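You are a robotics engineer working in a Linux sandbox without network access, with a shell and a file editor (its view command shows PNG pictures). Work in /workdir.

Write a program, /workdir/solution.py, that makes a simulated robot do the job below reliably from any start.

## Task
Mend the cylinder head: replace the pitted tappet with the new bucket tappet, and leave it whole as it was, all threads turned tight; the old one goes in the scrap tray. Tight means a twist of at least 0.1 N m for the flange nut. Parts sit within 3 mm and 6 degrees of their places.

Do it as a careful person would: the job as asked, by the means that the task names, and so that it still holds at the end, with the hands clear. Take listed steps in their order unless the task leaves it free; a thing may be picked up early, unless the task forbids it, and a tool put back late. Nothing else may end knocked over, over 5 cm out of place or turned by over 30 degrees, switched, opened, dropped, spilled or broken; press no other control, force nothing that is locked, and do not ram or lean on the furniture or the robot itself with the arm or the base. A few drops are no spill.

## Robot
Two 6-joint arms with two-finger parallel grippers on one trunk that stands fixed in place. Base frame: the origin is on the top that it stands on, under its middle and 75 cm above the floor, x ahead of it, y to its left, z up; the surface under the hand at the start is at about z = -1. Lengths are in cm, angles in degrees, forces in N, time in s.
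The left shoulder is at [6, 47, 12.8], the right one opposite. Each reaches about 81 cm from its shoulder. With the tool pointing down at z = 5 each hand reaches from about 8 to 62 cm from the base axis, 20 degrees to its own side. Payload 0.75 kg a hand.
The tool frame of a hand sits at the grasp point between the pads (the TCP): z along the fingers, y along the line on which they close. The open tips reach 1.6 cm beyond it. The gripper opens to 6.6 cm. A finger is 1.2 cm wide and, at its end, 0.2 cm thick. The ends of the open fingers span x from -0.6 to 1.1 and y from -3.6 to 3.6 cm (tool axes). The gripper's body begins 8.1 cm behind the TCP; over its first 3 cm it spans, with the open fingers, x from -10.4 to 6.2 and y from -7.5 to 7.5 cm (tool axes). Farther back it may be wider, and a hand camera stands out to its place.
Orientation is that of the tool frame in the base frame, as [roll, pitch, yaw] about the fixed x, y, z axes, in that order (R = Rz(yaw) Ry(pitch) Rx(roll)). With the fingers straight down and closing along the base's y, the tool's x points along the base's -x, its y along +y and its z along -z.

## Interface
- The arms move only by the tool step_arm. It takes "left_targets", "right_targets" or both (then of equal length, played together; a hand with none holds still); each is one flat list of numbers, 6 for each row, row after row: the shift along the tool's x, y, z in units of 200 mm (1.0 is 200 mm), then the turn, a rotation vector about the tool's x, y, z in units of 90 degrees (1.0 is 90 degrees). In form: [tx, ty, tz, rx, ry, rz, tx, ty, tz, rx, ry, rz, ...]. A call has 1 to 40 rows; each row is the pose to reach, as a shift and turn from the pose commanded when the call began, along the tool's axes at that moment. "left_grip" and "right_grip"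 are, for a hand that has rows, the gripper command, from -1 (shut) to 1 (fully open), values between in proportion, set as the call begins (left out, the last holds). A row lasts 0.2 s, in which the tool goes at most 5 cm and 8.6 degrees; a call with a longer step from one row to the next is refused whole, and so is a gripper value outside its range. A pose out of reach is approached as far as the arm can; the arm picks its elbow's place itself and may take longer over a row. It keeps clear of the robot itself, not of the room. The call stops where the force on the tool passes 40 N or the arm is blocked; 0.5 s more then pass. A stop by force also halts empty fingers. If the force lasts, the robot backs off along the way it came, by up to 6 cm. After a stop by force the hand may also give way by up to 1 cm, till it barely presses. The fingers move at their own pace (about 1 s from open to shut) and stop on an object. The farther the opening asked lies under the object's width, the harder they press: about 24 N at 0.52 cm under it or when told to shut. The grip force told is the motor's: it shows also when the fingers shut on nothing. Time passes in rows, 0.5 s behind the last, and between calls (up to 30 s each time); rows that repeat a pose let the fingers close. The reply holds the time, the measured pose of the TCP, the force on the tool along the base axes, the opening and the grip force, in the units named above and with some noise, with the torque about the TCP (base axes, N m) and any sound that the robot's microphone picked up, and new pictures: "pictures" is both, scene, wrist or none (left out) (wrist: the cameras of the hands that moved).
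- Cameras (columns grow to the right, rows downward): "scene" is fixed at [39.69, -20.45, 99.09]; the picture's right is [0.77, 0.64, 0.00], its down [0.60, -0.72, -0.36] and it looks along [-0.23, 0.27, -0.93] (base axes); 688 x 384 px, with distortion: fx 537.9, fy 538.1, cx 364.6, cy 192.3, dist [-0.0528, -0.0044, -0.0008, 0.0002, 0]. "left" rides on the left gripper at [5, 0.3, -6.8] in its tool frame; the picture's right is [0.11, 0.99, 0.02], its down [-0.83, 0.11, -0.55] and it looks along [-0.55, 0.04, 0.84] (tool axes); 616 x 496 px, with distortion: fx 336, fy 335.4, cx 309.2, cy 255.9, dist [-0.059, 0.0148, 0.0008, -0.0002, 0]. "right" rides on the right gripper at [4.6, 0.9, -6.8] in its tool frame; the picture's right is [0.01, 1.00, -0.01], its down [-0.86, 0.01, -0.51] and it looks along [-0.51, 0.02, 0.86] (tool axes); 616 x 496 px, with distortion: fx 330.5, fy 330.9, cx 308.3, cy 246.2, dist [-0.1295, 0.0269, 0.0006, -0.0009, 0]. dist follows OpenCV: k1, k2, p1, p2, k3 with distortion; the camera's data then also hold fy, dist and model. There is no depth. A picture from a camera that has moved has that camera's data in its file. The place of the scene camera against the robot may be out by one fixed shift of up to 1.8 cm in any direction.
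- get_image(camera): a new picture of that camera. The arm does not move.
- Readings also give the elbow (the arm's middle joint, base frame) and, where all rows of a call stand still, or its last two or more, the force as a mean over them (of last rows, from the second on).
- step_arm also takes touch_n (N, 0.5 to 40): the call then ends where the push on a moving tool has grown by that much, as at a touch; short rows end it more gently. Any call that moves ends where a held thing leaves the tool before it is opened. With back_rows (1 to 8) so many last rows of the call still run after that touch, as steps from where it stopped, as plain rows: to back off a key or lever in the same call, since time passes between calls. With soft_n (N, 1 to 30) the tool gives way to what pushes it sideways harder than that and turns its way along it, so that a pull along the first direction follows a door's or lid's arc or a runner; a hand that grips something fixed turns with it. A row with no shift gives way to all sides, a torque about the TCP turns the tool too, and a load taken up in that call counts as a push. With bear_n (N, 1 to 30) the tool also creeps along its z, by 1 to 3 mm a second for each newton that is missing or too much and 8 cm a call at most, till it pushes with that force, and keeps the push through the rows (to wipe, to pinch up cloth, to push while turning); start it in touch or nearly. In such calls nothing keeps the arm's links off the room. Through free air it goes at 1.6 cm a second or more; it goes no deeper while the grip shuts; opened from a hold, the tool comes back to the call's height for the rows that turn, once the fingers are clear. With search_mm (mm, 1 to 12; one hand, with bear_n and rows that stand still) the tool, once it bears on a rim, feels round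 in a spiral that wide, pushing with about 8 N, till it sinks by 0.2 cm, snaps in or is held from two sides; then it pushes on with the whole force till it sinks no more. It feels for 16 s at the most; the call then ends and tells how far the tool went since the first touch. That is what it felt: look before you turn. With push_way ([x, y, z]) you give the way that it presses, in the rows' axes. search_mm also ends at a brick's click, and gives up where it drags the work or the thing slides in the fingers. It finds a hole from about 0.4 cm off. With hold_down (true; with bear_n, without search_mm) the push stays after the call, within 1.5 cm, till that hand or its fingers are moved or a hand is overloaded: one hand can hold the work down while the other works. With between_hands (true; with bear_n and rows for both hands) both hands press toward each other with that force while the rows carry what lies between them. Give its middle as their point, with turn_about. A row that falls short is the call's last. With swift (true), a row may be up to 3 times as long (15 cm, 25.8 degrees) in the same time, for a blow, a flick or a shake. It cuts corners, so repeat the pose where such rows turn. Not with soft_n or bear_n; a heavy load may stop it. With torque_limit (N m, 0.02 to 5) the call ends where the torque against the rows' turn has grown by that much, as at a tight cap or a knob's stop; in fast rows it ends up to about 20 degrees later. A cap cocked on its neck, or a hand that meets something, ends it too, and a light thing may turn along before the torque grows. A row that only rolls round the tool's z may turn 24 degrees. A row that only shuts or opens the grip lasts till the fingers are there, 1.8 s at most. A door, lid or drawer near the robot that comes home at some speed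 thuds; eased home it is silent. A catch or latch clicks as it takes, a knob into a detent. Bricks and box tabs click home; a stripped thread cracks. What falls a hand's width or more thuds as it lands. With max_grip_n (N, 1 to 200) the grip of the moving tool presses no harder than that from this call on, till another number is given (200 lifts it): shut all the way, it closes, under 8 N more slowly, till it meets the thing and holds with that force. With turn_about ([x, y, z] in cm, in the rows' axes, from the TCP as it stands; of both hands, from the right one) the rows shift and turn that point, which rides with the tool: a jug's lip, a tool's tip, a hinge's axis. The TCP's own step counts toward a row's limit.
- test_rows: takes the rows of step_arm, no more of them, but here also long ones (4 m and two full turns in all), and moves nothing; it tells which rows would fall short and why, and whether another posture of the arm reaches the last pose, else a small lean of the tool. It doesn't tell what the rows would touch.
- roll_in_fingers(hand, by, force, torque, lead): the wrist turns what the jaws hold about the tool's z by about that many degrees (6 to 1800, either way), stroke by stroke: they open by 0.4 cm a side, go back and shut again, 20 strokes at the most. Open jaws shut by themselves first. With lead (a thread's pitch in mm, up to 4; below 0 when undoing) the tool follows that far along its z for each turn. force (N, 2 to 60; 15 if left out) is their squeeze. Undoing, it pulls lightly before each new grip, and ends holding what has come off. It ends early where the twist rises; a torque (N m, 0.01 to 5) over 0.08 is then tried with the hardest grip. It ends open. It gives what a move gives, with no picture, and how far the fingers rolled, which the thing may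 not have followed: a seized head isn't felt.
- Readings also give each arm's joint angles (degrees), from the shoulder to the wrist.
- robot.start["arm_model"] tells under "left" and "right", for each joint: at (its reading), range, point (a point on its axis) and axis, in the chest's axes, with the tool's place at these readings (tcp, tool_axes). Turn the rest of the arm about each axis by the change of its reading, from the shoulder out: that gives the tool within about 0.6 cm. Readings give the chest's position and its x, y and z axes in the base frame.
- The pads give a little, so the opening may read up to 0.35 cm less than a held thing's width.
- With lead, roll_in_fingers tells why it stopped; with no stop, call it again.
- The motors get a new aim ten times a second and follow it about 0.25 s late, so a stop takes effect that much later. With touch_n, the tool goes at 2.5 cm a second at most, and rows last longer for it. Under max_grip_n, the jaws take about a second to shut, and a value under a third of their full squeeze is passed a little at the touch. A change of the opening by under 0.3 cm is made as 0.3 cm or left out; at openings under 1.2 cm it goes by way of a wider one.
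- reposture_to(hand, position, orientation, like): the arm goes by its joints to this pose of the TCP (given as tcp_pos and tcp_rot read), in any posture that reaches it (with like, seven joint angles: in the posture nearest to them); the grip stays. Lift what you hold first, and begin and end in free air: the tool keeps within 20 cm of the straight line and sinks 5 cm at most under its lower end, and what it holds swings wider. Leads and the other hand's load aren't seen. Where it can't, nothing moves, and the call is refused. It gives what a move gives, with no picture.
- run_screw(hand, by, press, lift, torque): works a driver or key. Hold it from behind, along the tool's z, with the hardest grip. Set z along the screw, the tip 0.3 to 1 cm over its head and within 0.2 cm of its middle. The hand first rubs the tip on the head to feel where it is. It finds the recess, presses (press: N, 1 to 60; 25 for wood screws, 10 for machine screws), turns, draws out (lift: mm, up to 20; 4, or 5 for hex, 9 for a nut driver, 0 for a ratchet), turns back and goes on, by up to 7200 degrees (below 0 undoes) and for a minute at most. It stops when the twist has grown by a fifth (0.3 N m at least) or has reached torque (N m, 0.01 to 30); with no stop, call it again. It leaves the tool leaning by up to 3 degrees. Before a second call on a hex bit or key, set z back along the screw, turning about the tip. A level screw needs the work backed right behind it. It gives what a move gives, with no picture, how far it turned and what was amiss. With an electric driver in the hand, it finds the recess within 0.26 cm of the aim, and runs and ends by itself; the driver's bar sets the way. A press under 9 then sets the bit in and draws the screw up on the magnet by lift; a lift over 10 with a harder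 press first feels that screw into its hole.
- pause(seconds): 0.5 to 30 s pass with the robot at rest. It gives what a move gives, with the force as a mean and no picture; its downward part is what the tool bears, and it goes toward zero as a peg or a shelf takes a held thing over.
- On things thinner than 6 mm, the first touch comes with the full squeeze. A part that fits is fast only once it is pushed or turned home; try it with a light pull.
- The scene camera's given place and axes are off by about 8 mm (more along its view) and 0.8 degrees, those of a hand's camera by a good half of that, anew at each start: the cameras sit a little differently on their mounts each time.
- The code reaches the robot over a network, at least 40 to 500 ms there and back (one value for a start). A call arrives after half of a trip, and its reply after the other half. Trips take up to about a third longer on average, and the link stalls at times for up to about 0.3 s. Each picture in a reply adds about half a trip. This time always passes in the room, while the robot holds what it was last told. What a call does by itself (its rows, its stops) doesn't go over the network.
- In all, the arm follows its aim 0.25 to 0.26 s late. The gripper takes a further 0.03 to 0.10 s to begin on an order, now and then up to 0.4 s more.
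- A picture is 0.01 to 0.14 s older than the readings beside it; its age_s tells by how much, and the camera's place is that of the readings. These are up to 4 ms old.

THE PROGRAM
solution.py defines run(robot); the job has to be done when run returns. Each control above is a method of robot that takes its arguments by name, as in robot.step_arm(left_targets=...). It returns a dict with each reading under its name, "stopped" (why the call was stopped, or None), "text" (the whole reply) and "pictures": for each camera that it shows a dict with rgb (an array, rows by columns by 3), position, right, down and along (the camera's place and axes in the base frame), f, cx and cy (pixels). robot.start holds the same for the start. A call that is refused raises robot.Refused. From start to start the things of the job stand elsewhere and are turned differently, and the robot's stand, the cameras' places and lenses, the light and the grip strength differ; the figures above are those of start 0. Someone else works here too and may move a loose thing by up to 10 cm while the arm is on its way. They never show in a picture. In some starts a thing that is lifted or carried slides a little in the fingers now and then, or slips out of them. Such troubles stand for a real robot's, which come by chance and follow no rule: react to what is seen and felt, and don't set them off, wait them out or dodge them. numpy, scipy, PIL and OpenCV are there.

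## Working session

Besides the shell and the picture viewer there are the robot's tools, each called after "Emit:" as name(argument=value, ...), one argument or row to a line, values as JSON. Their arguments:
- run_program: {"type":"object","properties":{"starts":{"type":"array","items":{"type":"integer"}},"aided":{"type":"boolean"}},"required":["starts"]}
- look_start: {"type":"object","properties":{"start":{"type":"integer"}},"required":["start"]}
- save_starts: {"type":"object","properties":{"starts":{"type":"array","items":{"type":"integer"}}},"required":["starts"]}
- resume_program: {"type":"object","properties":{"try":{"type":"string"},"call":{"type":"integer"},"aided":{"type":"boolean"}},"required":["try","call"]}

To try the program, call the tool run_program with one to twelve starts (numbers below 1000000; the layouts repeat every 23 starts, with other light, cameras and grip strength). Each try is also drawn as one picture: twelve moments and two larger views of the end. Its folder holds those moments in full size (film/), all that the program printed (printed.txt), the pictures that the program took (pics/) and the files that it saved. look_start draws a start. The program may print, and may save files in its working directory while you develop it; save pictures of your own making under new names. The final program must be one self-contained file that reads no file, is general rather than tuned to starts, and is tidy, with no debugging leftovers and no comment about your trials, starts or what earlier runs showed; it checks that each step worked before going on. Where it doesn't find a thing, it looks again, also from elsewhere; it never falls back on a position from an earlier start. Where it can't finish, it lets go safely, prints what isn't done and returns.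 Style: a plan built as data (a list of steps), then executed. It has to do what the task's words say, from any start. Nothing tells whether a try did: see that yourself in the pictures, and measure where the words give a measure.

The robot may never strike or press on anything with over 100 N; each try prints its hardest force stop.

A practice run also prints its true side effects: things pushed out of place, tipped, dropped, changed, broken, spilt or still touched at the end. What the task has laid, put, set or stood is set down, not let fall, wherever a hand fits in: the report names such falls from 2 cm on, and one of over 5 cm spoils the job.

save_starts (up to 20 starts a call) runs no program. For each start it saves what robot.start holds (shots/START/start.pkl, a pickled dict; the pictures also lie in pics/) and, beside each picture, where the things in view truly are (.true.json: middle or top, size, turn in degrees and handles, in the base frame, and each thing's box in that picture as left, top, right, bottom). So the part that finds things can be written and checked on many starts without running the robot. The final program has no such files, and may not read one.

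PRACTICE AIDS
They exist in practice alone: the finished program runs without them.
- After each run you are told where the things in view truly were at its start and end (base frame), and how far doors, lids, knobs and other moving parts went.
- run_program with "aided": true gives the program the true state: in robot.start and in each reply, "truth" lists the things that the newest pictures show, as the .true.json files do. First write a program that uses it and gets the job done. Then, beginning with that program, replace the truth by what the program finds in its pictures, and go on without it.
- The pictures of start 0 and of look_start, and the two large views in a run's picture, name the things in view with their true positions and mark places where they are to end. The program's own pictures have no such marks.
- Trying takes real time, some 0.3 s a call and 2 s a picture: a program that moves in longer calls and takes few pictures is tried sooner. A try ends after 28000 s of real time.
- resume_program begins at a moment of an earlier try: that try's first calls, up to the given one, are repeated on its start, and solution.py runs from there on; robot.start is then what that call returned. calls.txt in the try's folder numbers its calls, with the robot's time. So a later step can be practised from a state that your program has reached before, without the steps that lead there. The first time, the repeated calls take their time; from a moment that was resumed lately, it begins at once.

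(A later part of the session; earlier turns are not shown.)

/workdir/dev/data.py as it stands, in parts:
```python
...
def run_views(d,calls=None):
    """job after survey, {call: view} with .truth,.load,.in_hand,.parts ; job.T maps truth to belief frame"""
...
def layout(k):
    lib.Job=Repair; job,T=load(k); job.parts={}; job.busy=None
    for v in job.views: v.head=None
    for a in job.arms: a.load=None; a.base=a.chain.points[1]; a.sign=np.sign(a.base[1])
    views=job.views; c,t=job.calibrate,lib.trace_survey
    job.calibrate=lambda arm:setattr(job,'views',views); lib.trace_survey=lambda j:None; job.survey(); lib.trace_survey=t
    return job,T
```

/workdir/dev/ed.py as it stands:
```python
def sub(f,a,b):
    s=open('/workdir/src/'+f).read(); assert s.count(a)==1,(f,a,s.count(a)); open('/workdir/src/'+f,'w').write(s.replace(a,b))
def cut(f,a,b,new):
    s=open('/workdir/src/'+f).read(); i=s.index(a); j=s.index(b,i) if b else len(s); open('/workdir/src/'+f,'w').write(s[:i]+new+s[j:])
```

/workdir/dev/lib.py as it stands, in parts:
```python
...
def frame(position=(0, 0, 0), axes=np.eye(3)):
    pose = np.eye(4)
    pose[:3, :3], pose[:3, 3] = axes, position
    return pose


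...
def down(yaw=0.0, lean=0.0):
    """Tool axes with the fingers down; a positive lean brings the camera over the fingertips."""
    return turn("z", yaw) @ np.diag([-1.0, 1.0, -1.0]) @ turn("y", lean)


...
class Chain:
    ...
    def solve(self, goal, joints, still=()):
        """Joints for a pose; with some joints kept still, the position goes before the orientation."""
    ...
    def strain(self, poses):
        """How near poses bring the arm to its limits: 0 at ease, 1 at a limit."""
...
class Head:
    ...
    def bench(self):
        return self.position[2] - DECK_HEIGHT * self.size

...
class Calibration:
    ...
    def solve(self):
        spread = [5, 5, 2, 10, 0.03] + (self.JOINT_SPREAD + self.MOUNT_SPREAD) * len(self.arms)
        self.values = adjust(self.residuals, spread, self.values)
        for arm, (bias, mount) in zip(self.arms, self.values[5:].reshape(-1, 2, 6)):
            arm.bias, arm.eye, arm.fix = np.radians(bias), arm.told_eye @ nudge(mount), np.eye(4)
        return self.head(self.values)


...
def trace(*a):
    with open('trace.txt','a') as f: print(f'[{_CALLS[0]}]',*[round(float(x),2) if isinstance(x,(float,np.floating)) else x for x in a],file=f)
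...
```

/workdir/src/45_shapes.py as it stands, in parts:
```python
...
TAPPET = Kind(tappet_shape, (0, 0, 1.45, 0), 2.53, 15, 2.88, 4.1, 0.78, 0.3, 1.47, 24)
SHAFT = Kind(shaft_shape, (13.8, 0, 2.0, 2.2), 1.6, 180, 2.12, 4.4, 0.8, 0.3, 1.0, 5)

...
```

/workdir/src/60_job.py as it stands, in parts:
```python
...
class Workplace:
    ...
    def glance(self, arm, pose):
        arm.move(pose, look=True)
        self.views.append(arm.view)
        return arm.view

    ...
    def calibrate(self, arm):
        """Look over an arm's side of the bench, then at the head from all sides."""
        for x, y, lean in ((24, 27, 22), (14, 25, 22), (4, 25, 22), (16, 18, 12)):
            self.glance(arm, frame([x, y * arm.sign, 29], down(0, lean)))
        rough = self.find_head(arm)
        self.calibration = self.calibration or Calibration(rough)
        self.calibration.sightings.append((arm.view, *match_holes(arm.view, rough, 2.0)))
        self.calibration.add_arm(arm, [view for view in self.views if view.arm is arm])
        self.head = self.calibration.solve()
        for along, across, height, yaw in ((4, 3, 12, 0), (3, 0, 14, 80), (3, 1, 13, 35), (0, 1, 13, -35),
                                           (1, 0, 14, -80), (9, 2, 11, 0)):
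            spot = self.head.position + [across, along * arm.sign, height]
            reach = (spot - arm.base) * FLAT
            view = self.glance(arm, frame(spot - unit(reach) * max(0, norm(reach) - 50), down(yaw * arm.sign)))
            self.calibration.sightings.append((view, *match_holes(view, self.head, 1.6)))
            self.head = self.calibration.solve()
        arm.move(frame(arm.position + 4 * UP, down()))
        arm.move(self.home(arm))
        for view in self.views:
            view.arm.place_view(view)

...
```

View /workdir/view/a.png

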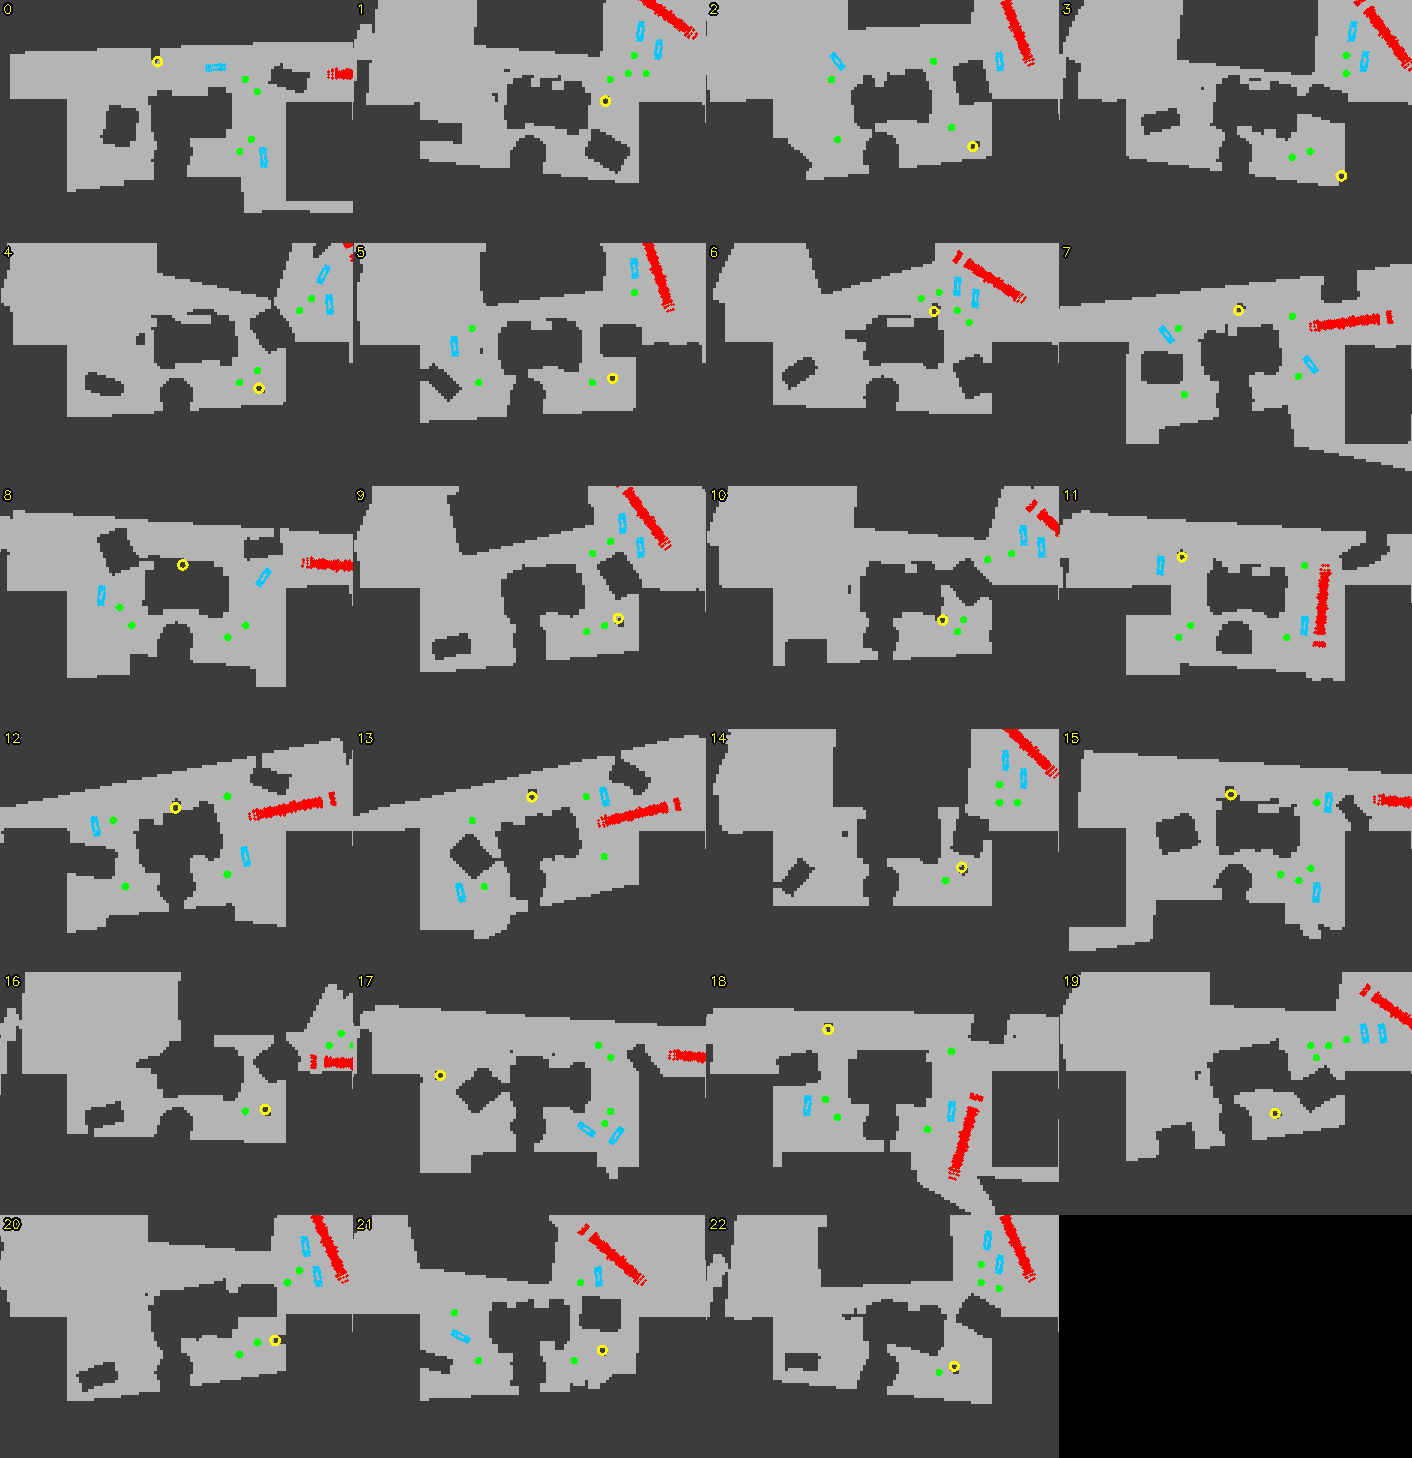

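```bash
cd /workdir/dev && python3 - <<'E'
from ed import *
sub('45_shapes.py','(13.8, 0, 2.0, 2.2)','(13.8, 0, 2.0, 2.05)')
sub('60_job.py','''        for x, y, lean in ((24, 27, 22), (14, 25, 22), (4, 25, 22), (16, 18, 12)):
            self.glance(arm, frame([x, y * arm.sign, 29], down(0, lean)))''','''        for x, y, lean in ((28, 40, 5), (24, 27, 22), (14, 25, 22), (4, 25, 22), (16, 18, 12)):
            self.glance(arm, frame([x, y * arm.sign, 29], down(0, lean)))''')
E
sh build.sh; cat > t4.py <<'E'
from data import *
job,T=layout(3); a=job.arms[0]
for x,y,l in((28,40,5),(30,42,10),(34,42,15),(24,27,22),(24,36,0),(36,42,10)):
    P=frame([x,-y,29],down(0,l)); q=a.chain.solve(P,a.joints); print(x,y,l,a.chain.strain(P[None]),np.degrees(q),(P@a.eye)[:3,3],(P@a.eye)[:3,2])
print(np.degrees(a.chain.limits).T)
E
python3 t4.py
```

```text
28 40 5 [0.] [ 16.45 -19.98  98.71   1.48 106.12  16.75] [ 22.92 -39.52  36.52] [ 0.56 -0.07 -0.82]
30 42 10 [0.01] [ 10.34 -14.21  93.99   1.91 110.1   10.79] [ 25.6  -41.52  36.94] [ 0.49 -0.07 -0.87]
34 42 15 [0.08] [  8.59  -3.7   83.79   2.45 114.79   9.28] [ 30.31 -41.52  37.29] [ 0.41 -0.07 -0.91]
24 27 22 [0.09] [ 38.13  -6.15  88.01  14.82 115.07  42.38] [ 21.35 -26.52  37.68] [ 0.3  -0.07 -0.95]
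24 36 0 [0.] [ 31.44 -26.65 103.77   0.02 102.93  31.4 ] [ 18.29 -35.52  36.05] [ 0.63 -0.07 -0.77]
36 42 10 [0.01] [  8.51  -3.    82.25   1.58 110.69   8.89] [ 31.6  -41.52  36.94] [ 0.49 -0.07 -0.87]
[[-175. -104.    2. -175. -105. -175.]
 [ 175.   70.  178.  175.  126.  175.]]
```

Emit:
run_program(
  starts=[0,1,2,3,4,5,6,7,8,9,10,11],
  aided=true,
)

```text
start 0: the program ran to its end; ended at 1501 s after 388 calls; force stops 0; side effects: ch cam on the floor; picture: runs/021_start0/film.png
truly, at the start (base frame, cm): bucket tappet middle [13.3, -15.1, 7.9], turned 93.0 degrees; bucket tappet middle [13.1, -11.4, 7.9], turned 93.0 degrees; bucket tappet middle [29.9, 6.3, 0.3], turned 49.0 degrees; bucket tappet middle [12.5, 1.7, 7.9], turned 93.0 degrees; bucket tappet middle [12.4, 5.4, 7.9], turned 93.0 degrees; camshaft middle [12.9, -6.4, 10.8], turned 93.0 degrees; cam bearing cap middle [13.0, -9.1, 11.5], turned 93.0 degrees; cam bearing cap middle [12.6, -0.6, 11.5], turned 93.0 degrees; flange nut middle [15.1, -9.0, 13.2], turned -100.0 degrees; flange nut middle [10.9, -9.1, 13.1], turned -119.0 degrees; flange nut middle [14.7, -0.5, 13.0], turned 93.0 degrees; flange nut middle [10.5, -0.7, 13.0], turned 93.0 degrees; pitted tappet middle [12.7, -3.0, 7.9], turned 93.0 degrees; scrap tray top [8.6, 18.5, -0.6], turned 167.0 degrees; camshaft rest middle [24.3, -37.2, 1.1], turned 73.0 degrees; red scrap tray middle [8.6, 18.5, 0.3], turned -13.0 degrees
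truly, at the end (base frame, cm): bucket tappet middle [13.3, -15.1, 7.9], turned 93.0 degrees; bucket tappet middle [13.1, -11.4, 7.9], turned 93.0 degrees; bucket tappet middle [12.9, -6.7, 7.9], turned 93.0 degrees; bucket tappet middle [12.8, -3.0, 7.9], turned 127.0 degrees; bucket tappet middle [12.5, 1.7, 7.9], turned 93.0 degrees; bucket tappet middle [12.4, 5.4, 7.9], turned 93.0 degrees; camshaft middle [47.1, -24.4, -73.4], turned 113.0 degrees; cam bearing cap middle [-0.7, -21.7, -0.1], turned -163.0 degrees; cam bearing cap middle [-1.5, -29.2, -0.1], turned 93.0 degrees; flange nut middle [26.2, -20.8, -0.4], turned -101.0 degrees; flange nut middle [2.4, -23.3, -0.4], turned 178.0 degrees; flange nut middle [22.0, -26.7, -0.4], turned 152.0 degrees; flange nut middle [6.4, -26.9, -0.4], turned 94.0 degrees; pitted tappet middle [8.3, 18.4, 0.7], turned -14.0 degrees; scrap tray top [8.6, 18.3, -0.6], turned 167.0 degrees; camshaft rest middle [24.3, -37.2, 1.1], turned 73.0 degrees
Stopped: the camshaft was not found. Not done: put the camshaft back.

start 1: the program ran to its end; ended at 1104 s after 395 calls; force stops 0; side effects: ch cam is still touched; picture: runs/021_start1/film.png
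truly, at the start (base frame, cm): bucket tappet middle [16.7, 4.3, 9.0], turned -97.0 degrees; bucket tappet middle [16.3, 0.6, 9.0], turned -97.0 degrees; bucket tappet middle [15.3, -7.9, 9.0], turned -97.0 degrees; bucket tappet middle [14.7, -12.7, 9.0], turned -97.0 degrees; bucket tappet middle [16.8, -25.3, 1.2], turned 155.0 degrees; camshaft middle [15.7, -4.5, 12.0], turned -97.0 degrees; cam bearing cap middle [16.0, -1.8, 12.7], turned -97.0 degrees; cam bearing cap middle [15.0, -10.3, 12.7], turned -97.0 degrees; flange nut middle [13.9, -1.5, 14.3], turned 148.0 degrees; flange nut middle [18.1, -2.0, 14.5], turned -166.0 degrees; flange nut middle [12.8, -10.1, 14.3], turned -97.0 degrees; flange nut middle [17.1, -10.6, 14.3], turned -97.0 degrees; scrap tray top [0.7, -25.6, 0.3], turned 59.0 degrees; cylinder head leaflet middle [43.4, -3.5, 13.2], turned -95.0 degrees; camshaft rest middle [7.3, 28.7, 2.1], turned -97.0 degrees; polish bottle middle [30.6, 81.8, 6.0], turned -97.0 degrees
truly, at the end (base frame, cm): bucket tappet middle [16.7, 4.3, 9.0], turned -97.0 degrees; bucket tappet middle [16.3, 0.6, 9.0], turned -97.0 degrees; bucket tappet middle [15.3, -7.9, 9.0], turned -97.0 degrees; bucket tappet middle [14.7, -12.7, 9.0], turned -97.0 degrees; bucket tappet middle [14.3, -16.4, 9.0], turned 160.0 degrees; camshaft middle [15.7, -4.3, 16.3], turned -96.0 degrees; cam bearing cap middle [40.1, -37.2, 0.8], turned -96.0 degrees; cam bearing cap middle [34.1, -43.1, 0.8], turned -96.0 degrees; flange nut middle [22.3, -29.1, 0.6], turned -152.0 degrees; flange nut middle [26.1, -33.2, 0.6], turned -106.0 degrees; flange nut middle [32.1, -35.1, 0.6], turned -157.0 degrees; flange nut middle [26.2, -39.2, 0.6], turned -98.0 degrees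; pitted tappet middle [0.7, -25.6, 1.6], turned 29.0 degrees; scrap tray top [0.6, -25.4, 0.3], turned 59.0 degrees; red scrap tray middle [0.6, -25.4, 1.1], turned -121.0 degrees; camshaft rest middle [7.3, 28.7, 2.1], turned -97.0 degrees
Stopped: the camshaft has turned in the fingers. Not done: put the camshaft back.

start 2: the program ran to its end; ended at 1792 s after 779 calls; force stops 0; side effects: none; picture: runs/021_start2/film.png
truly, at the start (base frame, cm): bucket tappet middle [1.6, -30.1, 0.6], turned -175.0 degrees; bucket tappet middle [15.2, 3.0, 8.0], turned -83.0 degrees; bucket tappet middle [16.1, -5.1, 8.0], turned -83.0 degrees; bucket tappet middle [16.6, -9.7, 8.0], turned -83.0 degrees; camshaft middle [15.7, -1.9, 10.8], turned -83.0 degrees; cam bearing cap middle [15.4, 0.7, 11.5], turned -83.0 degrees; cam bearing cap middle [16.4, -7.4, 11.5], turned -83.0 degrees; flange nut middle [13.4, 0.5, 13.0], turned -83.0 degrees; flange nut middle [17.4, 0.9, 13.0], turned -83.0 degrees; flange nut middle [14.3, -7.7, 13.0], turned 134.0 degrees; flange nut middle [18.4, -7.2, 13.2], turned -141.0 degrees; pitted tappet middle [14.7, 6.5, 8.0], turned -83.0 degrees; scrap tray top [21.6, -29.4, -0.2], turned 13.0 degrees; red scrap tray middle [21.6, -29.4, 0.6], turned -167.0 degrees
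truly, at the end (base frame, cm): bucket tappet middle [14.7, 6.5, 8.0], turned 63.0 degrees; bucket tappet middle [15.2, 3.0, 8.0], turned -83.0 degrees; bucket tappet middle [15.7, -1.6, 8.0], turned -83.0 degrees; bucket tappet middle [16.1, -5.1, 8.0], turned -83.0 degrees; bucket tappet middle [16.6, -9.7, 8.0], turned -83.0 degrees; bucket tappet middle [17.1, -13.2, 8.0], turned -83.0 degrees; camshaft middle [15.7, -1.8, 10.8], turned -83.0 degrees; cam bearing cap middle [15.4, 0.6, 11.5], turned -83.0 degrees; cam bearing cap middle [16.4, -7.4, 11.5], turned -84.0 degrees; flange nut middle [13.4, 0.5, 13.0], turned -47.0 degrees; flange nut middle [17.4, 0.9, 13.0], turned -51.0 degrees; flange nut middle [14.3, -7.7, 13.0], turned -110.0 degrees; flange nut middle [18.4, -7.2, 13.0], turned -51.0 degrees; pitted tappet middle [21.6, -29.5, 1.0], turned -2.0 degrees; scrap tray top [21.6, -29.4, -0.2], turned 13.0 degrees; red scrap tray middle [21.6, -29.4, 0.6], turned -167.0 degrees
The head is mended.

start 3: the program ran to its end; ended at 1522 s after 644 calls; force stops 0; side effects: none; picture: runs/021_start3/film.png
truly, at the start (base frame, cm): bucket tappet middle [16.2, 3.9, 8.3], turned -98.0 degrees; bucket tappet middle [15.1, -4.8, 8.3], turned -98.0 degrees; bucket tappet middle [14.6, -8.6, 8.3], turned -98.0 degrees; bucket tappet middle [-8.1, -35.3, 0.3], turned 86.0 degrees; bucket tappet middle [13.4, -17.3, 8.3], turned -98.0 degrees; camshaft middle [15.0, -5.1, 11.4], turned -98.0 degrees; cam bearing cap middle [15.4, -2.4, 12.1], turned -98.0 degrees; cam bearing cap middle [14.3, -11.1, 12.1], turned -98.0 degrees; flange nut middle [13.2, -2.1, 13.7], turned 127.0 degrees; flange nut middle [17.6, -2.7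, 13.7], turned -98.0 degrees; flange nut middle [12.1, -10.8, 13.7], turned 79.0 degrees; flange nut middle [16.4, -11.4, 13.8], turned -71.0 degrees; pitted tappet middle [13.9, -13.6, 8.3], turned -98.0 degrees; scrap tray top [16.2, -29.4, -0.6], turned -107.0 degrees; red scrap tray middle [16.2, -29.4, 0.2], turned 73.0 degrees; shampoo bottle middle [38.4, 79.9, 5.1], turned -98.0 degrees
truly, at the end (base frame, cm): bucket tappet middle [16.2, 3.9, 8.3], turned -98.0 degrees; bucket tappet middle [15.7, 0.1, 8.3], turned -98.0 degrees; bucket tappet middle [15.1, -4.8, 8.3], turned -98.0 degrees; bucket tappet middle [14.6, -8.6, 8.3], turned -98.0 degrees; bucket tappet middle [13.9, -13.5, 8.3], turned 162.0 degrees; bucket tappet middle [13.4, -17.3, 8.3], turned -98.0 degrees; camshaft middle [15.1, -5.0, 11.4], turned -98.0 degrees; cam bearing cap middle [15.4, -2.4, 12.1], turned -97.0 degrees; cam bearing cap middle [14.3, -11.0, 12.1], turned -98.0 degrees; flange nut middle [13.2, -2.1, 13.7], turned 59.0 degrees; flange nut middle [17.6, -2.7, 13.7], turned 13.0 degrees; flange nut middle [12.1, -10.8, 13.7], turned -165.0 degrees; flange nut middle [16.4, -11.4, 13.7], turned -107.0 degrees; pitted tappet middle [16.2, -29.7, 0.7], turned 0.0 degrees; scrap tray top [16.2, -29.4, -0.6], turned -107.0 degrees; red scrap tray middle [16.2, -29.4, 0.2], turned 73.0 degrees
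The head is mended.

start 4: the program ran to its end; ended at 1851 s after 704 calls; force stops 1, the hardest at 48 N; side effects: none; picture: runs/021_start4/film.png
truly, at the start (base frame, cm): bucket tappet middle [16.8, 4.0, 9.0], turned -87.0 degrees; bucket tappet middle [17.0, 0.3, 9.0], turned -87.0 degrees; bucket tappet middle [17.3, -4.5, 9.0], turned -87.0 degrees; bucket tappet middle [2.1, -27.5, 1.2], turned 150.0 degrees; bucket tappet middle [17.9, -13.1, 9.0], turned -87.0 degrees; bucket tappet middle [18.1, -16.8, 9.0], turned -87.0 degrees; camshaft middle [17.4, -4.8, 11.9], turned -87.0 degrees; cam bearing cap middle [17.2, -2.1, 12.7], turned -87.0 degrees; cam bearing cap middle [17.7, -10.7, 12.7], turned -87.0 degrees; flange nut middle [15.0, -2.2, 14.4], turned 92.0 degrees; flange nut middle [19.3, -2.0, 14.3], turned -143.0 degrees; flange nut middle [15.6, -10.8, 14.4], turned 113.0 degrees; flange nut middle [19.8, -10.5, 14.4], turned -109.0 degrees; pitted tappet middle [17.6, -8.2, 9.0], turned -87.0 degrees; scrap tray top [21.2, -31.4, 0.3], turned 29.0 degrees; red scrap tray middle [21.2, -31.4, 1.2], turned -151.0 degrees
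truly, at the end (base frame, cm): bucket tappet middle [16.8, 4.0, 9.0], turned -87.0 degrees; bucket tappet middle [17.0, 0.3, 9.0], turned -87.0 degrees; bucket tappet middle [17.3, -4.5, 9.0], turned -87.0 degrees; bucket tappet middle [17.6, -8.2, 9.0], turned -123.0 degrees; bucket tappet middle [17.9, -13.1, 9.0], turned -87.0 degrees; bucket tappet middle [18.1, -16.8, 9.0], turned -87.0 degrees; camshaft middle [17.3, -4.8, 11.9], turned -86.0 degrees; cam bearing cap middle [17.2, -2.1, 12.7], turned -86.0 degrees; cam bearing cap middle [17.8, -10.6, 12.7], turned -86.0 degrees; flange nut middle [15.0, -2.2, 14.2], turned 125.0 degrees; flange nut middle [19.3, -2.0, 14.2], turned 115.0 degrees; flange nut middle [15.6, -10.8, 14.2], turned 7.0 degrees; flange nut middle [19.8, -10.5, 14.2], turned -57.0 degrees; pitted tappet middle [21.4, -31.6, 1.6], turned 119.0 degrees; scrap tray top [21.2, -31.3, 0.3], turned 29.0 degrees; red scrap tray middle [21.2, -31.3, 1.2], turned -151.0 degrees
The head is mended.

start 5: the program ran to its end; ended at 1404 s after 433 calls; force stops 0; side effects: none; picture: runs/021_start5/film.png
truly, at the start (base frame, cm): bucket tappet middle [14.9, 6.4, 8.6], turned -87.0 degrees; bucket tappet middle [15.1, 2.7, 8.6], turned -87.0 degrees; bucket tappet middle [15.4, -2.2, 8.6], turned -87.0 degrees; bucket tappet middle [15.6, -5.9, 8.6], turned -87.0 degrees; bucket tappet middle [16.1, -14.4, 8.6], turned -87.0 degrees; camshaft middle [15.4, -2.5, 11.5], turned -87.0 degrees; cam bearing cap middle [15.3, 0.3, 12.2], turned -87.0 degrees; cam bearing cap middle [15.8, -8.3, 12.2], turned -87.0 degrees; flange nut middle [13.1, 0.1, 13.8], turned -126.0 degrees; flange nut middle [17.4, 0.4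, 13.7], turned -87.0 degrees; flange nut middle [13.6, -8.4, 13.8], turned 18.0 degrees; flange nut middle [17.9, -8.2, 13.9], turned 76.0 degrees; pitted tappet middle [15.9, -10.7, 8.6], turned -87.0 degrees; scrap tray top [17.6, -30.4, -0.1], turned 90.0 degrees; red scrap tray middle [17.6, -30.4, 0.7], turned -90.0 degrees; cylinder head leaflet middle [41.0, -4.2, 11.9], turned -83.0 degrees
truly, at the end (base frame, cm): bucket tappet middle [14.9, 6.4, 8.6], turned -87.0 degrees; bucket tappet middle [15.1, 2.7, 8.6], turned -87.0 degrees; bucket tappet middle [15.4, -2.2, 8.6], turned -87.0 degrees; bucket tappet middle [15.6, -5.9, 8.6], turned -87.0 degrees; bucket tappet middle [16.1, -14.4, 8.6], turned -87.0 degrees; camshaft middle [15.4, -2.4, 11.5], turned -87.0 degrees; cam bearing cap middle [15.3, 0.3, 12.2], turned -86.0 degrees; cam bearing cap middle [15.8, -8.2, 12.2], turned -87.0 degrees; flange nut middle [11.2, -3.7, 9.5], turned -16.0 degrees; flange nut middle [20.0, 18.7, 0.2], turned -25.0 degrees; flange nut middle [27.9, -31.4, 0.2], turned -102.0 degrees; pitted tappet middle [17.7, -29.9, 1.2], turned -16.0 degrees; scrap tray top [17.6, -30.4, -0.1], turned 90.0 degrees; cylinder head leaflet middle [50.5, -4.7, 11.9], turned -81.0 degrees; red scrap tray middle [17.6, -30.4, 0.7], turned -90.0 degrees; camshaft rest middle [4.2, 28.7, 1.6], turned -132.0 degrees
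Stopped: the nut 1 lies out of reach. Not done: screw the nut 1 on.

start 6: the program ran to its end; ended at 1808 s after 731 calls; force stops 0; side effects: none; picture: runs/021_start6/film.png
truly, at the start (base frame, cm): 
truly, at the end (base frame, cm): 
The head is mended.

start 7: the program ran to its end; ended at 1642 s after 694 calls; force stops 0; side effects: none; picture: runs/021_start7/film.png
truly, at the start (base frame, cm): bucket tappet middle [15.2, -11.5, 8.2], turned 98.0 degrees; bucket tappet middle [14.1, -3.4, 8.2], turned 98.0 degrees; bucket tappet middle [13.6, 0.1, 8.2], turned 98.0 degrees; bucket tappet middle [27.9, -1.0, 0.8], turned -153.0 degrees; camshaft middle [14.0, -3.1, 11.0], turned 98.0 degrees; cam bearing cap middle [14.4, -5.7, 11.7], turned 98.0 degrees; cam bearing cap middle [13.3, 2.4, 11.7], turned 98.0 degrees; flange nut middle [16.4, -5.4, 13.3], turned -180.0 degrees; flange nut middle [12.4, -6.0, 13.2], turned 98.0 degrees; flange nut middle [15.3, 2.7, 13.2], turned 98.0 degrees; flange nut middle [11.2, 2.2, 13.3], turned 16.0 degrees; pitted tappet middle [12.9, 4.8, 8.2], turned 98.0 degrees; camshaft rest middle [34.1, -34.0, 1.6], turned 99.0 degrees
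truly, at the end (base frame, cm): bucket tappet middle [15.2, -11.5, 8.2], turned 98.0 degrees; bucket tappet middle [14.7, -8.0, 8.2], turned 98.0 degrees; bucket tappet middle [14.1, -3.4, 8.2], turned 98.0 degrees; bucket tappet middle [13.6, 0.1, 8.2], turned 98.0 degrees; bucket tappet middle [12.9, 4.7, 8.2], turned -77.0 degrees; bucket tappet middle [12.4, 8.3, 8.2], turned 98.0 degrees; camshaft middle [14.0, -3.1, 11.0], turned 98.0 degrees; cam bearing cap middle [14.4, -5.7, 11.7], turned 98.0 degrees; cam bearing cap middle [13.2, 2.4, 11.7], turned 98.0 degrees; flange nut middle [16.4, -5.4, 13.2], turned -52.0 degrees; flange nut middle [12.4, -6.0, 13.2], turned -115.0 degrees; flange nut middle [15.3, 2.7, 13.2], turned -114.0 degrees; flange nut middle [11.2, 2.2, 13.2], turned 4.0 degrees; pitted tappet middle [8.5, 24.8, 1.2], turned 46.0 degrees; scrap tray top [8.5, 24.4, -0.1], turned 86.0 degrees; camshaft rest middle [34.1, -34.0, 1.6], turned 99.0 degrees
The head is mended.

start 8: the program ran to its end; ended at 1398 s after 602 calls; force stops 0; side effects: none; picture: runs/021_start8/film.png
truly, at the start (base frame, cm): bucket tappet middle [15.5, -10.5, 9.0], turned 85.0 degrees; bucket tappet middle [15.9, -5.5, 9.0], turned 85.0 degrees; bucket tappet middle [16.2, -1.7, 9.0], turned 85.0 degrees; bucket tappet middle [24.2, -2.1, 1.1], turned 38.0 degrees; bucket tappet middle [16.9, 7.0, 9.0], turned 85.0 degrees; camshaft middle [15.9, -5.2, 12.0], turned 85.0 degrees; cam bearing cap middle [15.7, -8.0, 12.8], turned 85.0 degrees; cam bearing cap middle [16.4, 0.7, 12.8], turned 85.0 degrees; flange nut middle [17.9, -8.2, 14.3], turned 85.0 degrees; flange nut middle [13.5, -7.8, 14.3], turned 85.0 degrees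; flange nut middle [18.6, 0.6, 14.5], turned -55.0 degrees; flange nut middle [14.2, 0.9, 14.4], turned -37.0 degrees; pitted tappet middle [16.6, 3.2, 9.0], turned 85.0 degrees; scrap tray top [28.7, 19.0, 0.2], turned 22.0 degrees; red scrap tray middle [28.7, 19.0, 1.0], turned -158.0 degrees; camshaft rest middle [29.8, -29.0, 1.8], turned 98.0 degrees
truly, at the end (base frame, cm): bucket tappet middle [15.2, -14.2, 9.0], turned 85.0 degrees; bucket tappet middle [16.2, -1.7, 9.0], turned 85.0 degrees; bucket tappet middle [16.6, 3.2, 9.0], turned 127.0 degrees; camshaft middle [16.0, -5.1, 12.0], turned 85.0 degrees; cam bearing cap middle [15.7, -7.9, 12.8], turned 85.0 degrees; cam bearing cap middle [16.4, 0.7, 12.8], turned 85.0 degrees; flange nut middle [17.9, -8.2, 14.3], turned 98.0 degrees; flange nut middle [13.5, -7.8, 14.3], turned 97.0 degrees; flange nut middle [18.6, 0.6, 14.3], turned 98.0 degrees; flange nut middle [14.2, 0.9, 14.3], turned -143.0 degrees; pitted tappet middle [28.9, 18.8, 1.5], turned 30.0 degrees; scrap tray top [28.8, 18.9, 0.2], turned 22.0 degrees; camshaft rest middle [29.8, -29.0, 1.8], turned 98.0 degrees; red scrap tray middle [28.8, 18.9, 1.0], turned -158.0 degrees
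The head is mended.

start 9: the program ran to its end; ended at 1612 s after 701 calls; force stops 0; side effects: none; picture: runs/021_start9/film.png
truly, at the start (base frame, cm): bucket tappet middle [14.1, 5.8, 8.5], turned -84.0 degrees; bucket tappet middle [14.4, 2.2, 8.5], turned -84.0 degrees; bucket tappet middle [6.4, -29.6, 0.9], turned 144.0 degrees; bucket tappet middle [15.3, -6.2, 8.5], turned -84.0 degrees; bucket tappet middle [15.8, -11.0, 8.5], turned -84.0 degrees; camshaft middle [15.0, -2.9, 11.4], turned -84.0 degrees; cam bearing cap middle [14.7, -0.2, 12.2], turned -84.0 degrees; cam bearing cap middle [15.6, -8.6, 12.2], turned -84.0 degrees; flange nut middle [12.6, -0.4, 13.9], turned -144.0 degrees; flange nut middle [16.8, 0.0, 13.9], turned -126.0 degrees; flange nut middle [13.5, -8.8, 13.9], turned -80.0 degrees; flange nut middle [17.7, -8.4, 13.8], turned 100.0 degrees; scrap tray top [21.2, -29.4, 0.0], turned -148.0 degrees; red scrap tray middle [21.2, -29.4, 0.8], turned 32.0 degrees; cylinder head leaflet middle [42.9, 3.4, 13.9], turned -76.0 degrees
truly, at the end (base frame, cm): bucket tappet middle [14.1, 5.8, 8.6], turned -84.0 degrees; bucket tappet middle [14.4, 2.2, 8.5], turned -84.0 degrees; bucket tappet middle [15.3, -6.2, 8.5], turned -84.0 degrees; bucket tappet middle [15.8, -11.0, 8.5], turned -84.0 degrees; camshaft middle [15.0, -2.8, 11.4], turned -84.0 degrees; cam bearing cap middle [14.7, -0.2, 12.2], turned -84.0 degrees; cam bearing cap middle [15.5, -8.6, 12.2], turned -84.0 degrees; flange nut middle [12.6, -0.4, 13.6], turned -43.0 degrees; flange nut middle [16.8, 0.0, 13.6], turned -46.0 degrees; flange nut middle [13.5, -8.8, 13.6], turned 136.0 degrees; flange nut middle [17.7,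 -8.4, 13.6], turned -46.0 degrees; pitted tappet middle [21.1, -29.5, 1.3], turned -1.0 degrees; scrap tray top [21.2, -29.4, 0.0], turned -148.0 degrees; red scrap tray middle [21.2, -29.4, 0.8], turned 32.0 degrees; camshaft rest middle [-2.4, 26.1, 1.7], turned -76.0 degrees; cylinder head leaflet middle [42.9, 3.4, 13.9], turned -76.0 degrees
The head is mended.

start 10: the program ran to its end; ended at 1491 s after 615 calls; force stops 0; side effects: none; picture: runs/021_start10/film.png
truly, at the start (base frame, cm): bucket tappet middle [5.8, -20.1, 0.8], turned 156.0 degrees; bucket tappet middle [14.5, 0.2, 8.5], turned -87.0 degrees; bucket tappet middle [14.9, -8.3, 8.5], turned -87.0 degrees; bucket tappet middle [15.2, -13.1, 8.5], turned -87.0 degrees; camshaft middle [14.7, -5.0, 11.4], turned -87.0 degrees; cam bearing cap middle [14.6, -2.3, 12.2], turned -87.0 degrees; cam bearing cap middle [15.0, -10.7, 12.2], turned -87.0 degrees; flange nut middle [12.5, -2.4, 13.7], turned -87.0 degrees; flange nut middle [16.7, -2.1, 13.7], turned 15.0 degrees; flange nut middle [12.9, -10.8, 13.9], turned -125.0 degrees; flange nut middle [17.2, -10.6, 13.9], turned -130.0 degrees; pitted tappet middle [14.3, 3.8, 8.5], turned -87.0 degrees; scrap tray top [17.6, -28.3, -0.1], turned 39.0 degrees; cylinder head leaflet middle [44.1, -13.9, 13.5], turned -95.0 degrees; red scrap tray middle [17.6, -28.3, 0.7], turned -141.0 degrees
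truly, at the end (base frame, cm): 
The head is mended.

start 11: the program ran to its end; ended at 1561 s after 686 calls; force stops 0; side effects: none; picture: runs/021_start11/film.png
truly, at the start (base frame, cm): bucket tappet middle [14.5, -13.7, 8.2], turned 86.0 degrees; bucket tappet middle [14.7, -10.2, 8.2], turned 86.0 degrees; bucket tappet middle [15.1, -5.6, 8.2], turned 86.0 degrees; bucket tappet middle [26.8, 17.8, 0.8], turned -37.0 degrees; bucket tappet middle [15.7, 2.5, 8.2], turned 86.0 degrees; bucket tappet middle [16.0, 6.0, 8.2], turned 86.0 degrees; camshaft middle [15.1, -5.3, 11.0], turned 86.0 degrees; cam bearing cap middle [14.9, -7.9, 11.7], turned 86.0 degrees; cam bearing cap middle [15.6, 0.2, 11.7], turned 86.0 degrees; flange nut middle [17.0, -8.1, 13.3], turned 80.0 degrees; flange nut middle [12.9, -7.8, 13.2], turned -69.0 degrees; flange nut middle [17.6, 0.1, 13.4], turned 150.0 degrees; flange nut middle [13.5, 0.4, 13.4], turned 126.0 degrees; pitted tappet middle [15.4, -2.1, 8.2], turned 86.0 degrees; scrap tray top [12.6, 27.7, 0.0], turned -90.0 degrees; red scrap tray middle [12.6, 27.7, 0.9], turned 90.0 degrees
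truly, at the end (base frame, cm): 
The head is mended.
```

```bash
cd /workdir && cat > dev/tr.sh <<'E'
#!/bin/sh
# tr.sh run from to
grep -v " look \|  tray \[" /workdir/runs/$1/trace.txt | awk -F'[][]' -v a=$2 -v b=$3 '$2>=a && $2<=b' | sed 's/  */ /g; s/\[ /[/g' | cut -c1-${4:-185}
E
cat > dev/raw.sh <<'E'
#!/bin/sh
awk -v a=$2 -v b=$3 '$1>=a && $1<=b' /workdir/runs/$1/raw.txt | sed "s/step_arm //; s/'pictures': 'wrist'/pic/; s/; the commanded pose is now the measured one//; s/'stops so far[^']*'//; s/None \[\]//" | cut -c1-${4:-220}
E
cat > dev/sum.sh <<'E'
#!/bin/sh
for d in $(ls -dv /workdir/runs/$1_start*); do echo "== $(basename $d) $(tail -1 $d/trace.txt)"; grep "TROUBLE\|SHORT\|CRASH\|searched\|REFUSED" $d/trace.txt | sed 's/  */ /g' | cut -c1-120 | uniq -f1 -c | sed 's/  */ /g'| head -${2:-8}; grep "passed its limit" $d/raw.txt | cut -d' ' -f1 | tr '\n' ' ' | sed 's/^\(.\)/ force stops at \1/;s/ $/\n/'; done
E
chmod +x dev/*.sh; dev/sum.sh 021
```

```text
== 021_start0 [388] END cpu 518.94
 1 [54] TROUBLE the nut 1 is not seen on its stud
 1 [263] TROUBLE the first bearing cap slipped out of the fingers
 1 [321] searched [-0.03 -0.28 0.78] stopped in row 2 (left hand): it sank and bears again, or is held from two sides; the 
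 1 [334] TROUBLE the camshaft slipped out of the fingers
 4 [349] TROUBLE the camshaft was not found
== 021_start1 [395] END cpu 79.01
 1 [249] TROUBLE the nut 4 stayed on its stud
 3 [342] TROUBLE the camshaft has turned in the fingers
 1 [380] SHORT [-0.04 -0.44 1.79] None
 2 [381] TROUBLE the camshaft has turned in the fingers
== 021_start2 [779] END cpu 70.39
 1 [275] TROUBLE the nut 4 stayed on its stud
 1 [368] searched [0.42 0.89 0.99] stopped in row 2 (right hand): it sank and bears again, or is held from two sides; the c
 2 [534] TROUBLE the nut 2 is not seen on its stud
== 021_start3 [644] END cpu 86.78
 1 [332] TROUBLE the first bearing cap is no longer where it was
== 021_start4 [704] END cpu 79.64
 1 [311] searched [-0.07 -0.12 1.14] stopped in row 2 (right hand): it sank and bears again, or is held from two sides; the
 force stops at 78
== 021_start5 [433] END cpu 93.13
 1 [328] TROUBLE the second bearing cap is no longer where it was
 1 [367] TROUBLE the fingers came off the nut 1
 1 [368] TROUBLE the nut 1 is not seen on its stud
 2 [400] TROUBLE the nut 1 was not found
 1 [433] TROUBLE the nut 1 lies out of reach
== 021_start6 [731] END cpu 63.27
== 021_start7 [694] END cpu 61.22
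 1 [306] TROUBLE the new tappet has turned in the fingers
 1 [573] TROUBLE the fingers came off the nut 3
== 021_start8 [602] END cpu 64.63
 1 [297] searched [ 0. -0.05 0.1 ] stopped in row 2 (left hand): it sank and bears again, or is held from two sides; the co
 1 [321] searched [ 0. -0.05 -0.23] None
 1 [498] TROUBLE the nut 3 is not seen on its stud
== 021_start9 [701] END cpu 67.88
 1 [283] searched [ 0.03 0.18 -0.17] stopped in row 2 (right hand): it sank and bears again, or is held from two sides; the
== 021_start10 [615] END cpu 76.58
 1 [315] searched [ 0. 0.1 -0.15] None
== 021_start11 [686] END cpu 64.75
```

```bash
cd /workdir && dev/tr.sh 021_start0 258 272; dev/raw.sh 021_start0 261 263; dev/tr.sh 021_start0 326 335; dev/raw.sh 021_start0 332 334;  dev/tr.sh 021_start1 333 362
```

```text
[261] hold first bearing cap home [0.01 0. -0. ] tilt 0.5 ERR [0.05 0.01 -0.04] 0 ttilt 0 score 0.6 slid [-0.01 -0.01 0. ] [-0.52 0.06 -0.48]
[262] hold first bearing cap home [0.06 -0.06 3.79] tilt 1.0 ERR [-0.01 0.05 -0.03] 0 ttilt 0 score 0.77 slid [0.02 0. 0.02] [0.12 -0.87 0.24]
[262] free_place first bearing cap [-2. -29. 0.62] 92.37 room 3.93 cost 0.17
[262] route right [-2.02 -28.65 6.84] 92.13 cost 0.07 top 17.84 20
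[263] TROUBLE the first bearing cap slipped out of the fingers
[263] STEP take the first bearing cap off and lay it aside
[263] route right [-0.28 -28.33 19.51] 100.0 cost 0.0 top 19.51 7
[264] candidate first bearing cap 0.31 [-1.14 -21.37 0.62]
[264] candidate first bearing cap 0.05 [-9.54 -14.17 0.62]
[264] candidate first bearing cap 0.04 [-9.54 -18.97 0.62]
[264] route right [-0.12 -19.39 8.3 ] 100.0 cost 0.0 top 18.81 9
[265] sight first bearing cap at [-1.09 -21.38 -0.22] tilt 0.0 ERR [0. 0.16 0.02] 180 ttilt 180 score 0.85 moved [0.05 -0.01 0.01]
[265] STEP take the second bearing cap off and lay it aside
[265] take_out second bearing cap right cost 0.0 yaw 92.0 lean 0.0
[265] route right [12.59 -0.11 16.03] 92.0 cost 0.08 top 16.48 21
[270] hold second bearing cap home [-0.05 0.02 -0.03] tilt 1.0 ERR [-0.03 -0.01 -0.02] 1 ttilt 0 score 0.55 slid [0.05 0. 0.03] [0.41 -0.94 -0.43]
[271] hold second bearing cap home [-0.3 0.03 3.61] tilt 0.8 ERR [0.03 0.01 -0.05] 0 ttilt 0 score 0.78 slid [0.02 -0.01 -0. ] [-1. 0.69 -0.09]
[271] free_place second bearing cap [-2. -29. 0.62] 92.51 room 3.89 cost 0.17
[271] route right [-2.02 -28.77 6.98] 92.0 cost 0.08 top 19.98 24
[272] hold second bearing cap at [-1.87 -28.85 5.94] tilt 1.2 ERR [0.01 0.26 -0.15] 0 ttilt 2 score 0.8 slid [-0.01 0. 0.01] [0.18 0.04 0.11]
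261 right {'right_grip': -1.0, pic} 615.1 [12.51, -8.13, 12.57] [-178.5, 0.5, -89.3] [-1.8, -13.7, 0.1] [0.38, -0.06, 0.04] 5.72 23.8 
262 right {pic} 619.2 [12.59, -8.08, 16.37] [-178.5, 0.5, -89.3] [-1.0, 0.7, -9.2] [0.35, -0.17, 0.01] 5.72 24.6 
263 right {pic} 624.0 [-1.87, -28.21, 18.06] [-178.1, 1.6, -89.3] [-1.4, -1.6, -2.0] [0.23, 0.03, 0.01] 0.0 19.0 stopped in row 15 (right hand): the held thing left the tool ['heard: thud', 'stopped in row 15 (right hand
[326] route right [27.95 -9.56 5.18] -73.13 cost 0.09 top 27.91 21
[327] sight camshaft at [28.39 -10.45 0.75] tilt 5.8 ERR [-0.15 0.17 -0.09] -1 ttilt 7 score 0.68 moved [0.1 -0.02 0.07]
[328] sight camshaft at [28.42 -10.48 0.74] tilt 5.9 ERR [-0.18 0.19 -0.1 ] -1 ttilt 7 score 0.68 moved [0.02 -0.03 -0.02]
[330] hold camshaft at [28.46 -10.57 0.74] tilt 5.8 ERR [-0.24 0.11 -0.13] 0 ttilt 7 score 0.65 slid [-0.09 -0.01 -0.04] [0.07 -0.02 0.03]
[331] free_place camshaft [26. 5. 0.49] 106.72 room 3.03 cost 0.44
[331] route right [26.12 4.65 7.34] -73.29 cost 0.11 top 7.34 14
[332] hold camshaft at [26.61 3.4 5.76] tilt 21.4 ERR [-0.23 0.13 -0.05] -1 ttilt 24 score 0.58 slid [-0.08 0. 0.43] [-2.19 21.76 -0.38]
[332] free_place camshaft [26. -1. 0.49] 90.65 room 3.03 cost 0.35
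[332] route right [26.06 -0.97 7.85] -89.21 cost 0.12 top 10.45 13
[333] hold camshaft at [25.95 -1.67 6.03] tilt 22.6 ERR [-0.06 0.08 -0.03] -2 ttilt 24 score 0.57 slid [0.44 0.01 0.44] [-3.18 21.85 0.23]
[333] free_place camshaft [28. -5. 0.49] 103.84 room 2.78 cost 0.5
[333] route right [28.1 -4.7 8.29] -76.26 cost 0.17 top 11.24 13
[334] TROUBLE the camshaft slipped out of the fingers
[334] STEP put the camshaft back
[334] route right [24.05 -11.03 19.16] -80.0 cost 0.0 top 19.16 10
[335] route right [31.95 -6.96 19.16] -160.0 cost 0.0 top 19.96 55
332 right {pic} 825.2 [25.6, 4.91, 7.41] [178.7, -23.4, 105.9] [-9.1, -18.7, -6.4] [0.31, -0.12, -0.13] 2.05 24.0 
333 right {pic} 830.9 [25.5, -0.06, 8.24] [-179.6, -3.2, 89.4] [2.1, 3.4, 1.8] [-0.41, 0.12, 0.02] 2.05 23.9 
334 right {pic} 836.1 [24.64, -6.67, 11.77] [179.5, 9.1, 97.2] [0.5, -1.2, 0.5] [0.1, -0.08, 0.04] 0.0 17.6 stopped in row 9 (right hand): the held thing left the tool ['heard: thud', 'stopped in row 9 (right hand): the 
[334] seated new tappet home [0. 0. 0.01] tilt 0.6 ERR [0.02 0.06 0.02] ttilt 0 score 0.79
[334] STEP put the camshaft back
[334] fetch camshaft right cost 0.0 yaw 53.85 lean 0.0
[334] route right [46.75 -44.74 6.56] 53.85 cost 0.05 top 14.27 26
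[335] sight camshaft at [47.47 -43.6 1.97] tilt 7.0 ERR [-0.07 -0.16 -0.03] 1 ttilt 7 score 0.69 moved [0.01 0.05 0.01]
[336] sight camshaft at [47.46 -43.61 1.97] tilt 6.8 ERR [-0.05 -0.16 -0.03] 1 ttilt 7 score 0.68 moved [-0.01 -0.02 0. ]
[339] hold camshaft at [47.44 -43.6 1.99] tilt 7.0 ERR [-0.04 -0.14 -0.04] 0 ttilt 7 score 0.65 slid [0.01 -0. -0.01] [-0.15 0.11 0.34]
[340] route right [15.19 -5.57 18.41] 83.83 cost 0.27 top 28.25 40
[342] hold camshaft home [-0.13 0.1 5.1 ] tilt 19.4 ERR [-0.01 0.03 0.01] 1 ttilt 22 score 0.54 slid [0.21 0.01 0.29] [1.22 18.85 -0.64]
[342] TROUBLE the camshaft has turned in the fingers
[342] STEP put the camshaft back
[342] free_place camshaft [46. -45. 1.74] -125.81 room 3.92 cost 0.21
[342] route right [46.16 -44.85 8.81] 54.11 cost 0.28 top 21.81 37
[343] hold camshaft at [46.55 -43.48 7.21] tilt 3.0 ERR [-0.03 -0.05 -0.05] 0 ttilt 6 score 0.6 slid [-0.01 -0. 0. ] [-0.5 -0.04 0.22]
[345] press [0.29 0.13 0.14] [-1.4 -2. 10.4] None
[347] sight camshaft at [47.71 -43.92 1.99] tilt 7.9 ERR [-0.02 -0.13 -0.02] 0 ttilt 7 score 0.63 moved [0.45 -0.31 -0.09]
[347] fetch camshaft right cost 0.0 yaw 54.1 lean 0.0
[347] route right [47.02 -45.02 6.59] 54.1 cost 0.01 top 8.09 8
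[348] sight camshaft at [47.73 -43.9 1.95] tilt 7.7 ERR [-0.03 -0.13 -0.01] 0 ttilt 7 score 0.69 moved [0.01 0.02 -0.04]
[349] sight camshaft at [47.72 -43.91 1.97] tilt 7.1 ERR [-0.02 -0.13 -0.02] 0 ttilt 7 score 0.68 moved [-0.01 -0.01 0.01]
[351] hold camshaft at [47.67 -43.83 1.99] tilt 5.8 ERR [-0.05 -0.04 -0.03] 0 ttilt 5 score 0.63 slid [-0.03 0. -0.01] [1.34 0.07 0.38]
[352] route right [15.2 -5.63 18.5 ] 83.87 cost 0.28 top 28.38 39
[354] hold camshaft home [-0.1 -0.04 4.6 ] tilt 17.5 ERR [-0.02 -0. 0.06] 1 ttilt 20 score 0.55 slid [0.08 0.01 0.12] [0.76 16.16 -0.48]
[354] TROUBLE the camshaft has turned in the fingers
[354] STEP put the camshaft back
[354] free_place camshaft [46. -45. 1.74] -125.02 room 4.07 cost 0.21
[354] route right [46.1 -44.94 8.67] 54.99 cost 0.27 top 21.67 37
[355] hold camshaft at [46.53 -43.57 7.17] tilt 3.6 ERR [-0.07 -0.12 -0. ] 0 ttilt 6 score 0.56 slid [-0.03 -0. 0.05] [-0.68 3.08 0.23]
[357] press [0.23 0.12 0.14] [-0.7 -0.8 10.3] None
[359] sight camshaft at [47.61 -43.92 2.01] tilt 7.5 ERR [-0.02 -0.12 -0.04] 0 ttilt 7 score 0.65 moved [0.44 -0.33 -0.07]
[359] fetch camshaft right cost 0.0 yaw 55.15 lean 0.0
[359] route right [46.93 -45.03 6.61] 55.15 cost 0.01 top 8.09 8
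[360] sight camshaft at [47.63 -43.87 1.98] tilt 6.9 ERR [-0.06 -0.12 -0.03] 0 ttilt 7 score 0.69 moved [0.03 0.05 -0.03]
[361] sight camshaft at [47.62 -43.88 1.96] tilt 7.0 ERR [-0.04 -0.11 -0.01] 0 ttilt 7 score 0.69 moved [-0.02 -0.01 -0.01]
```

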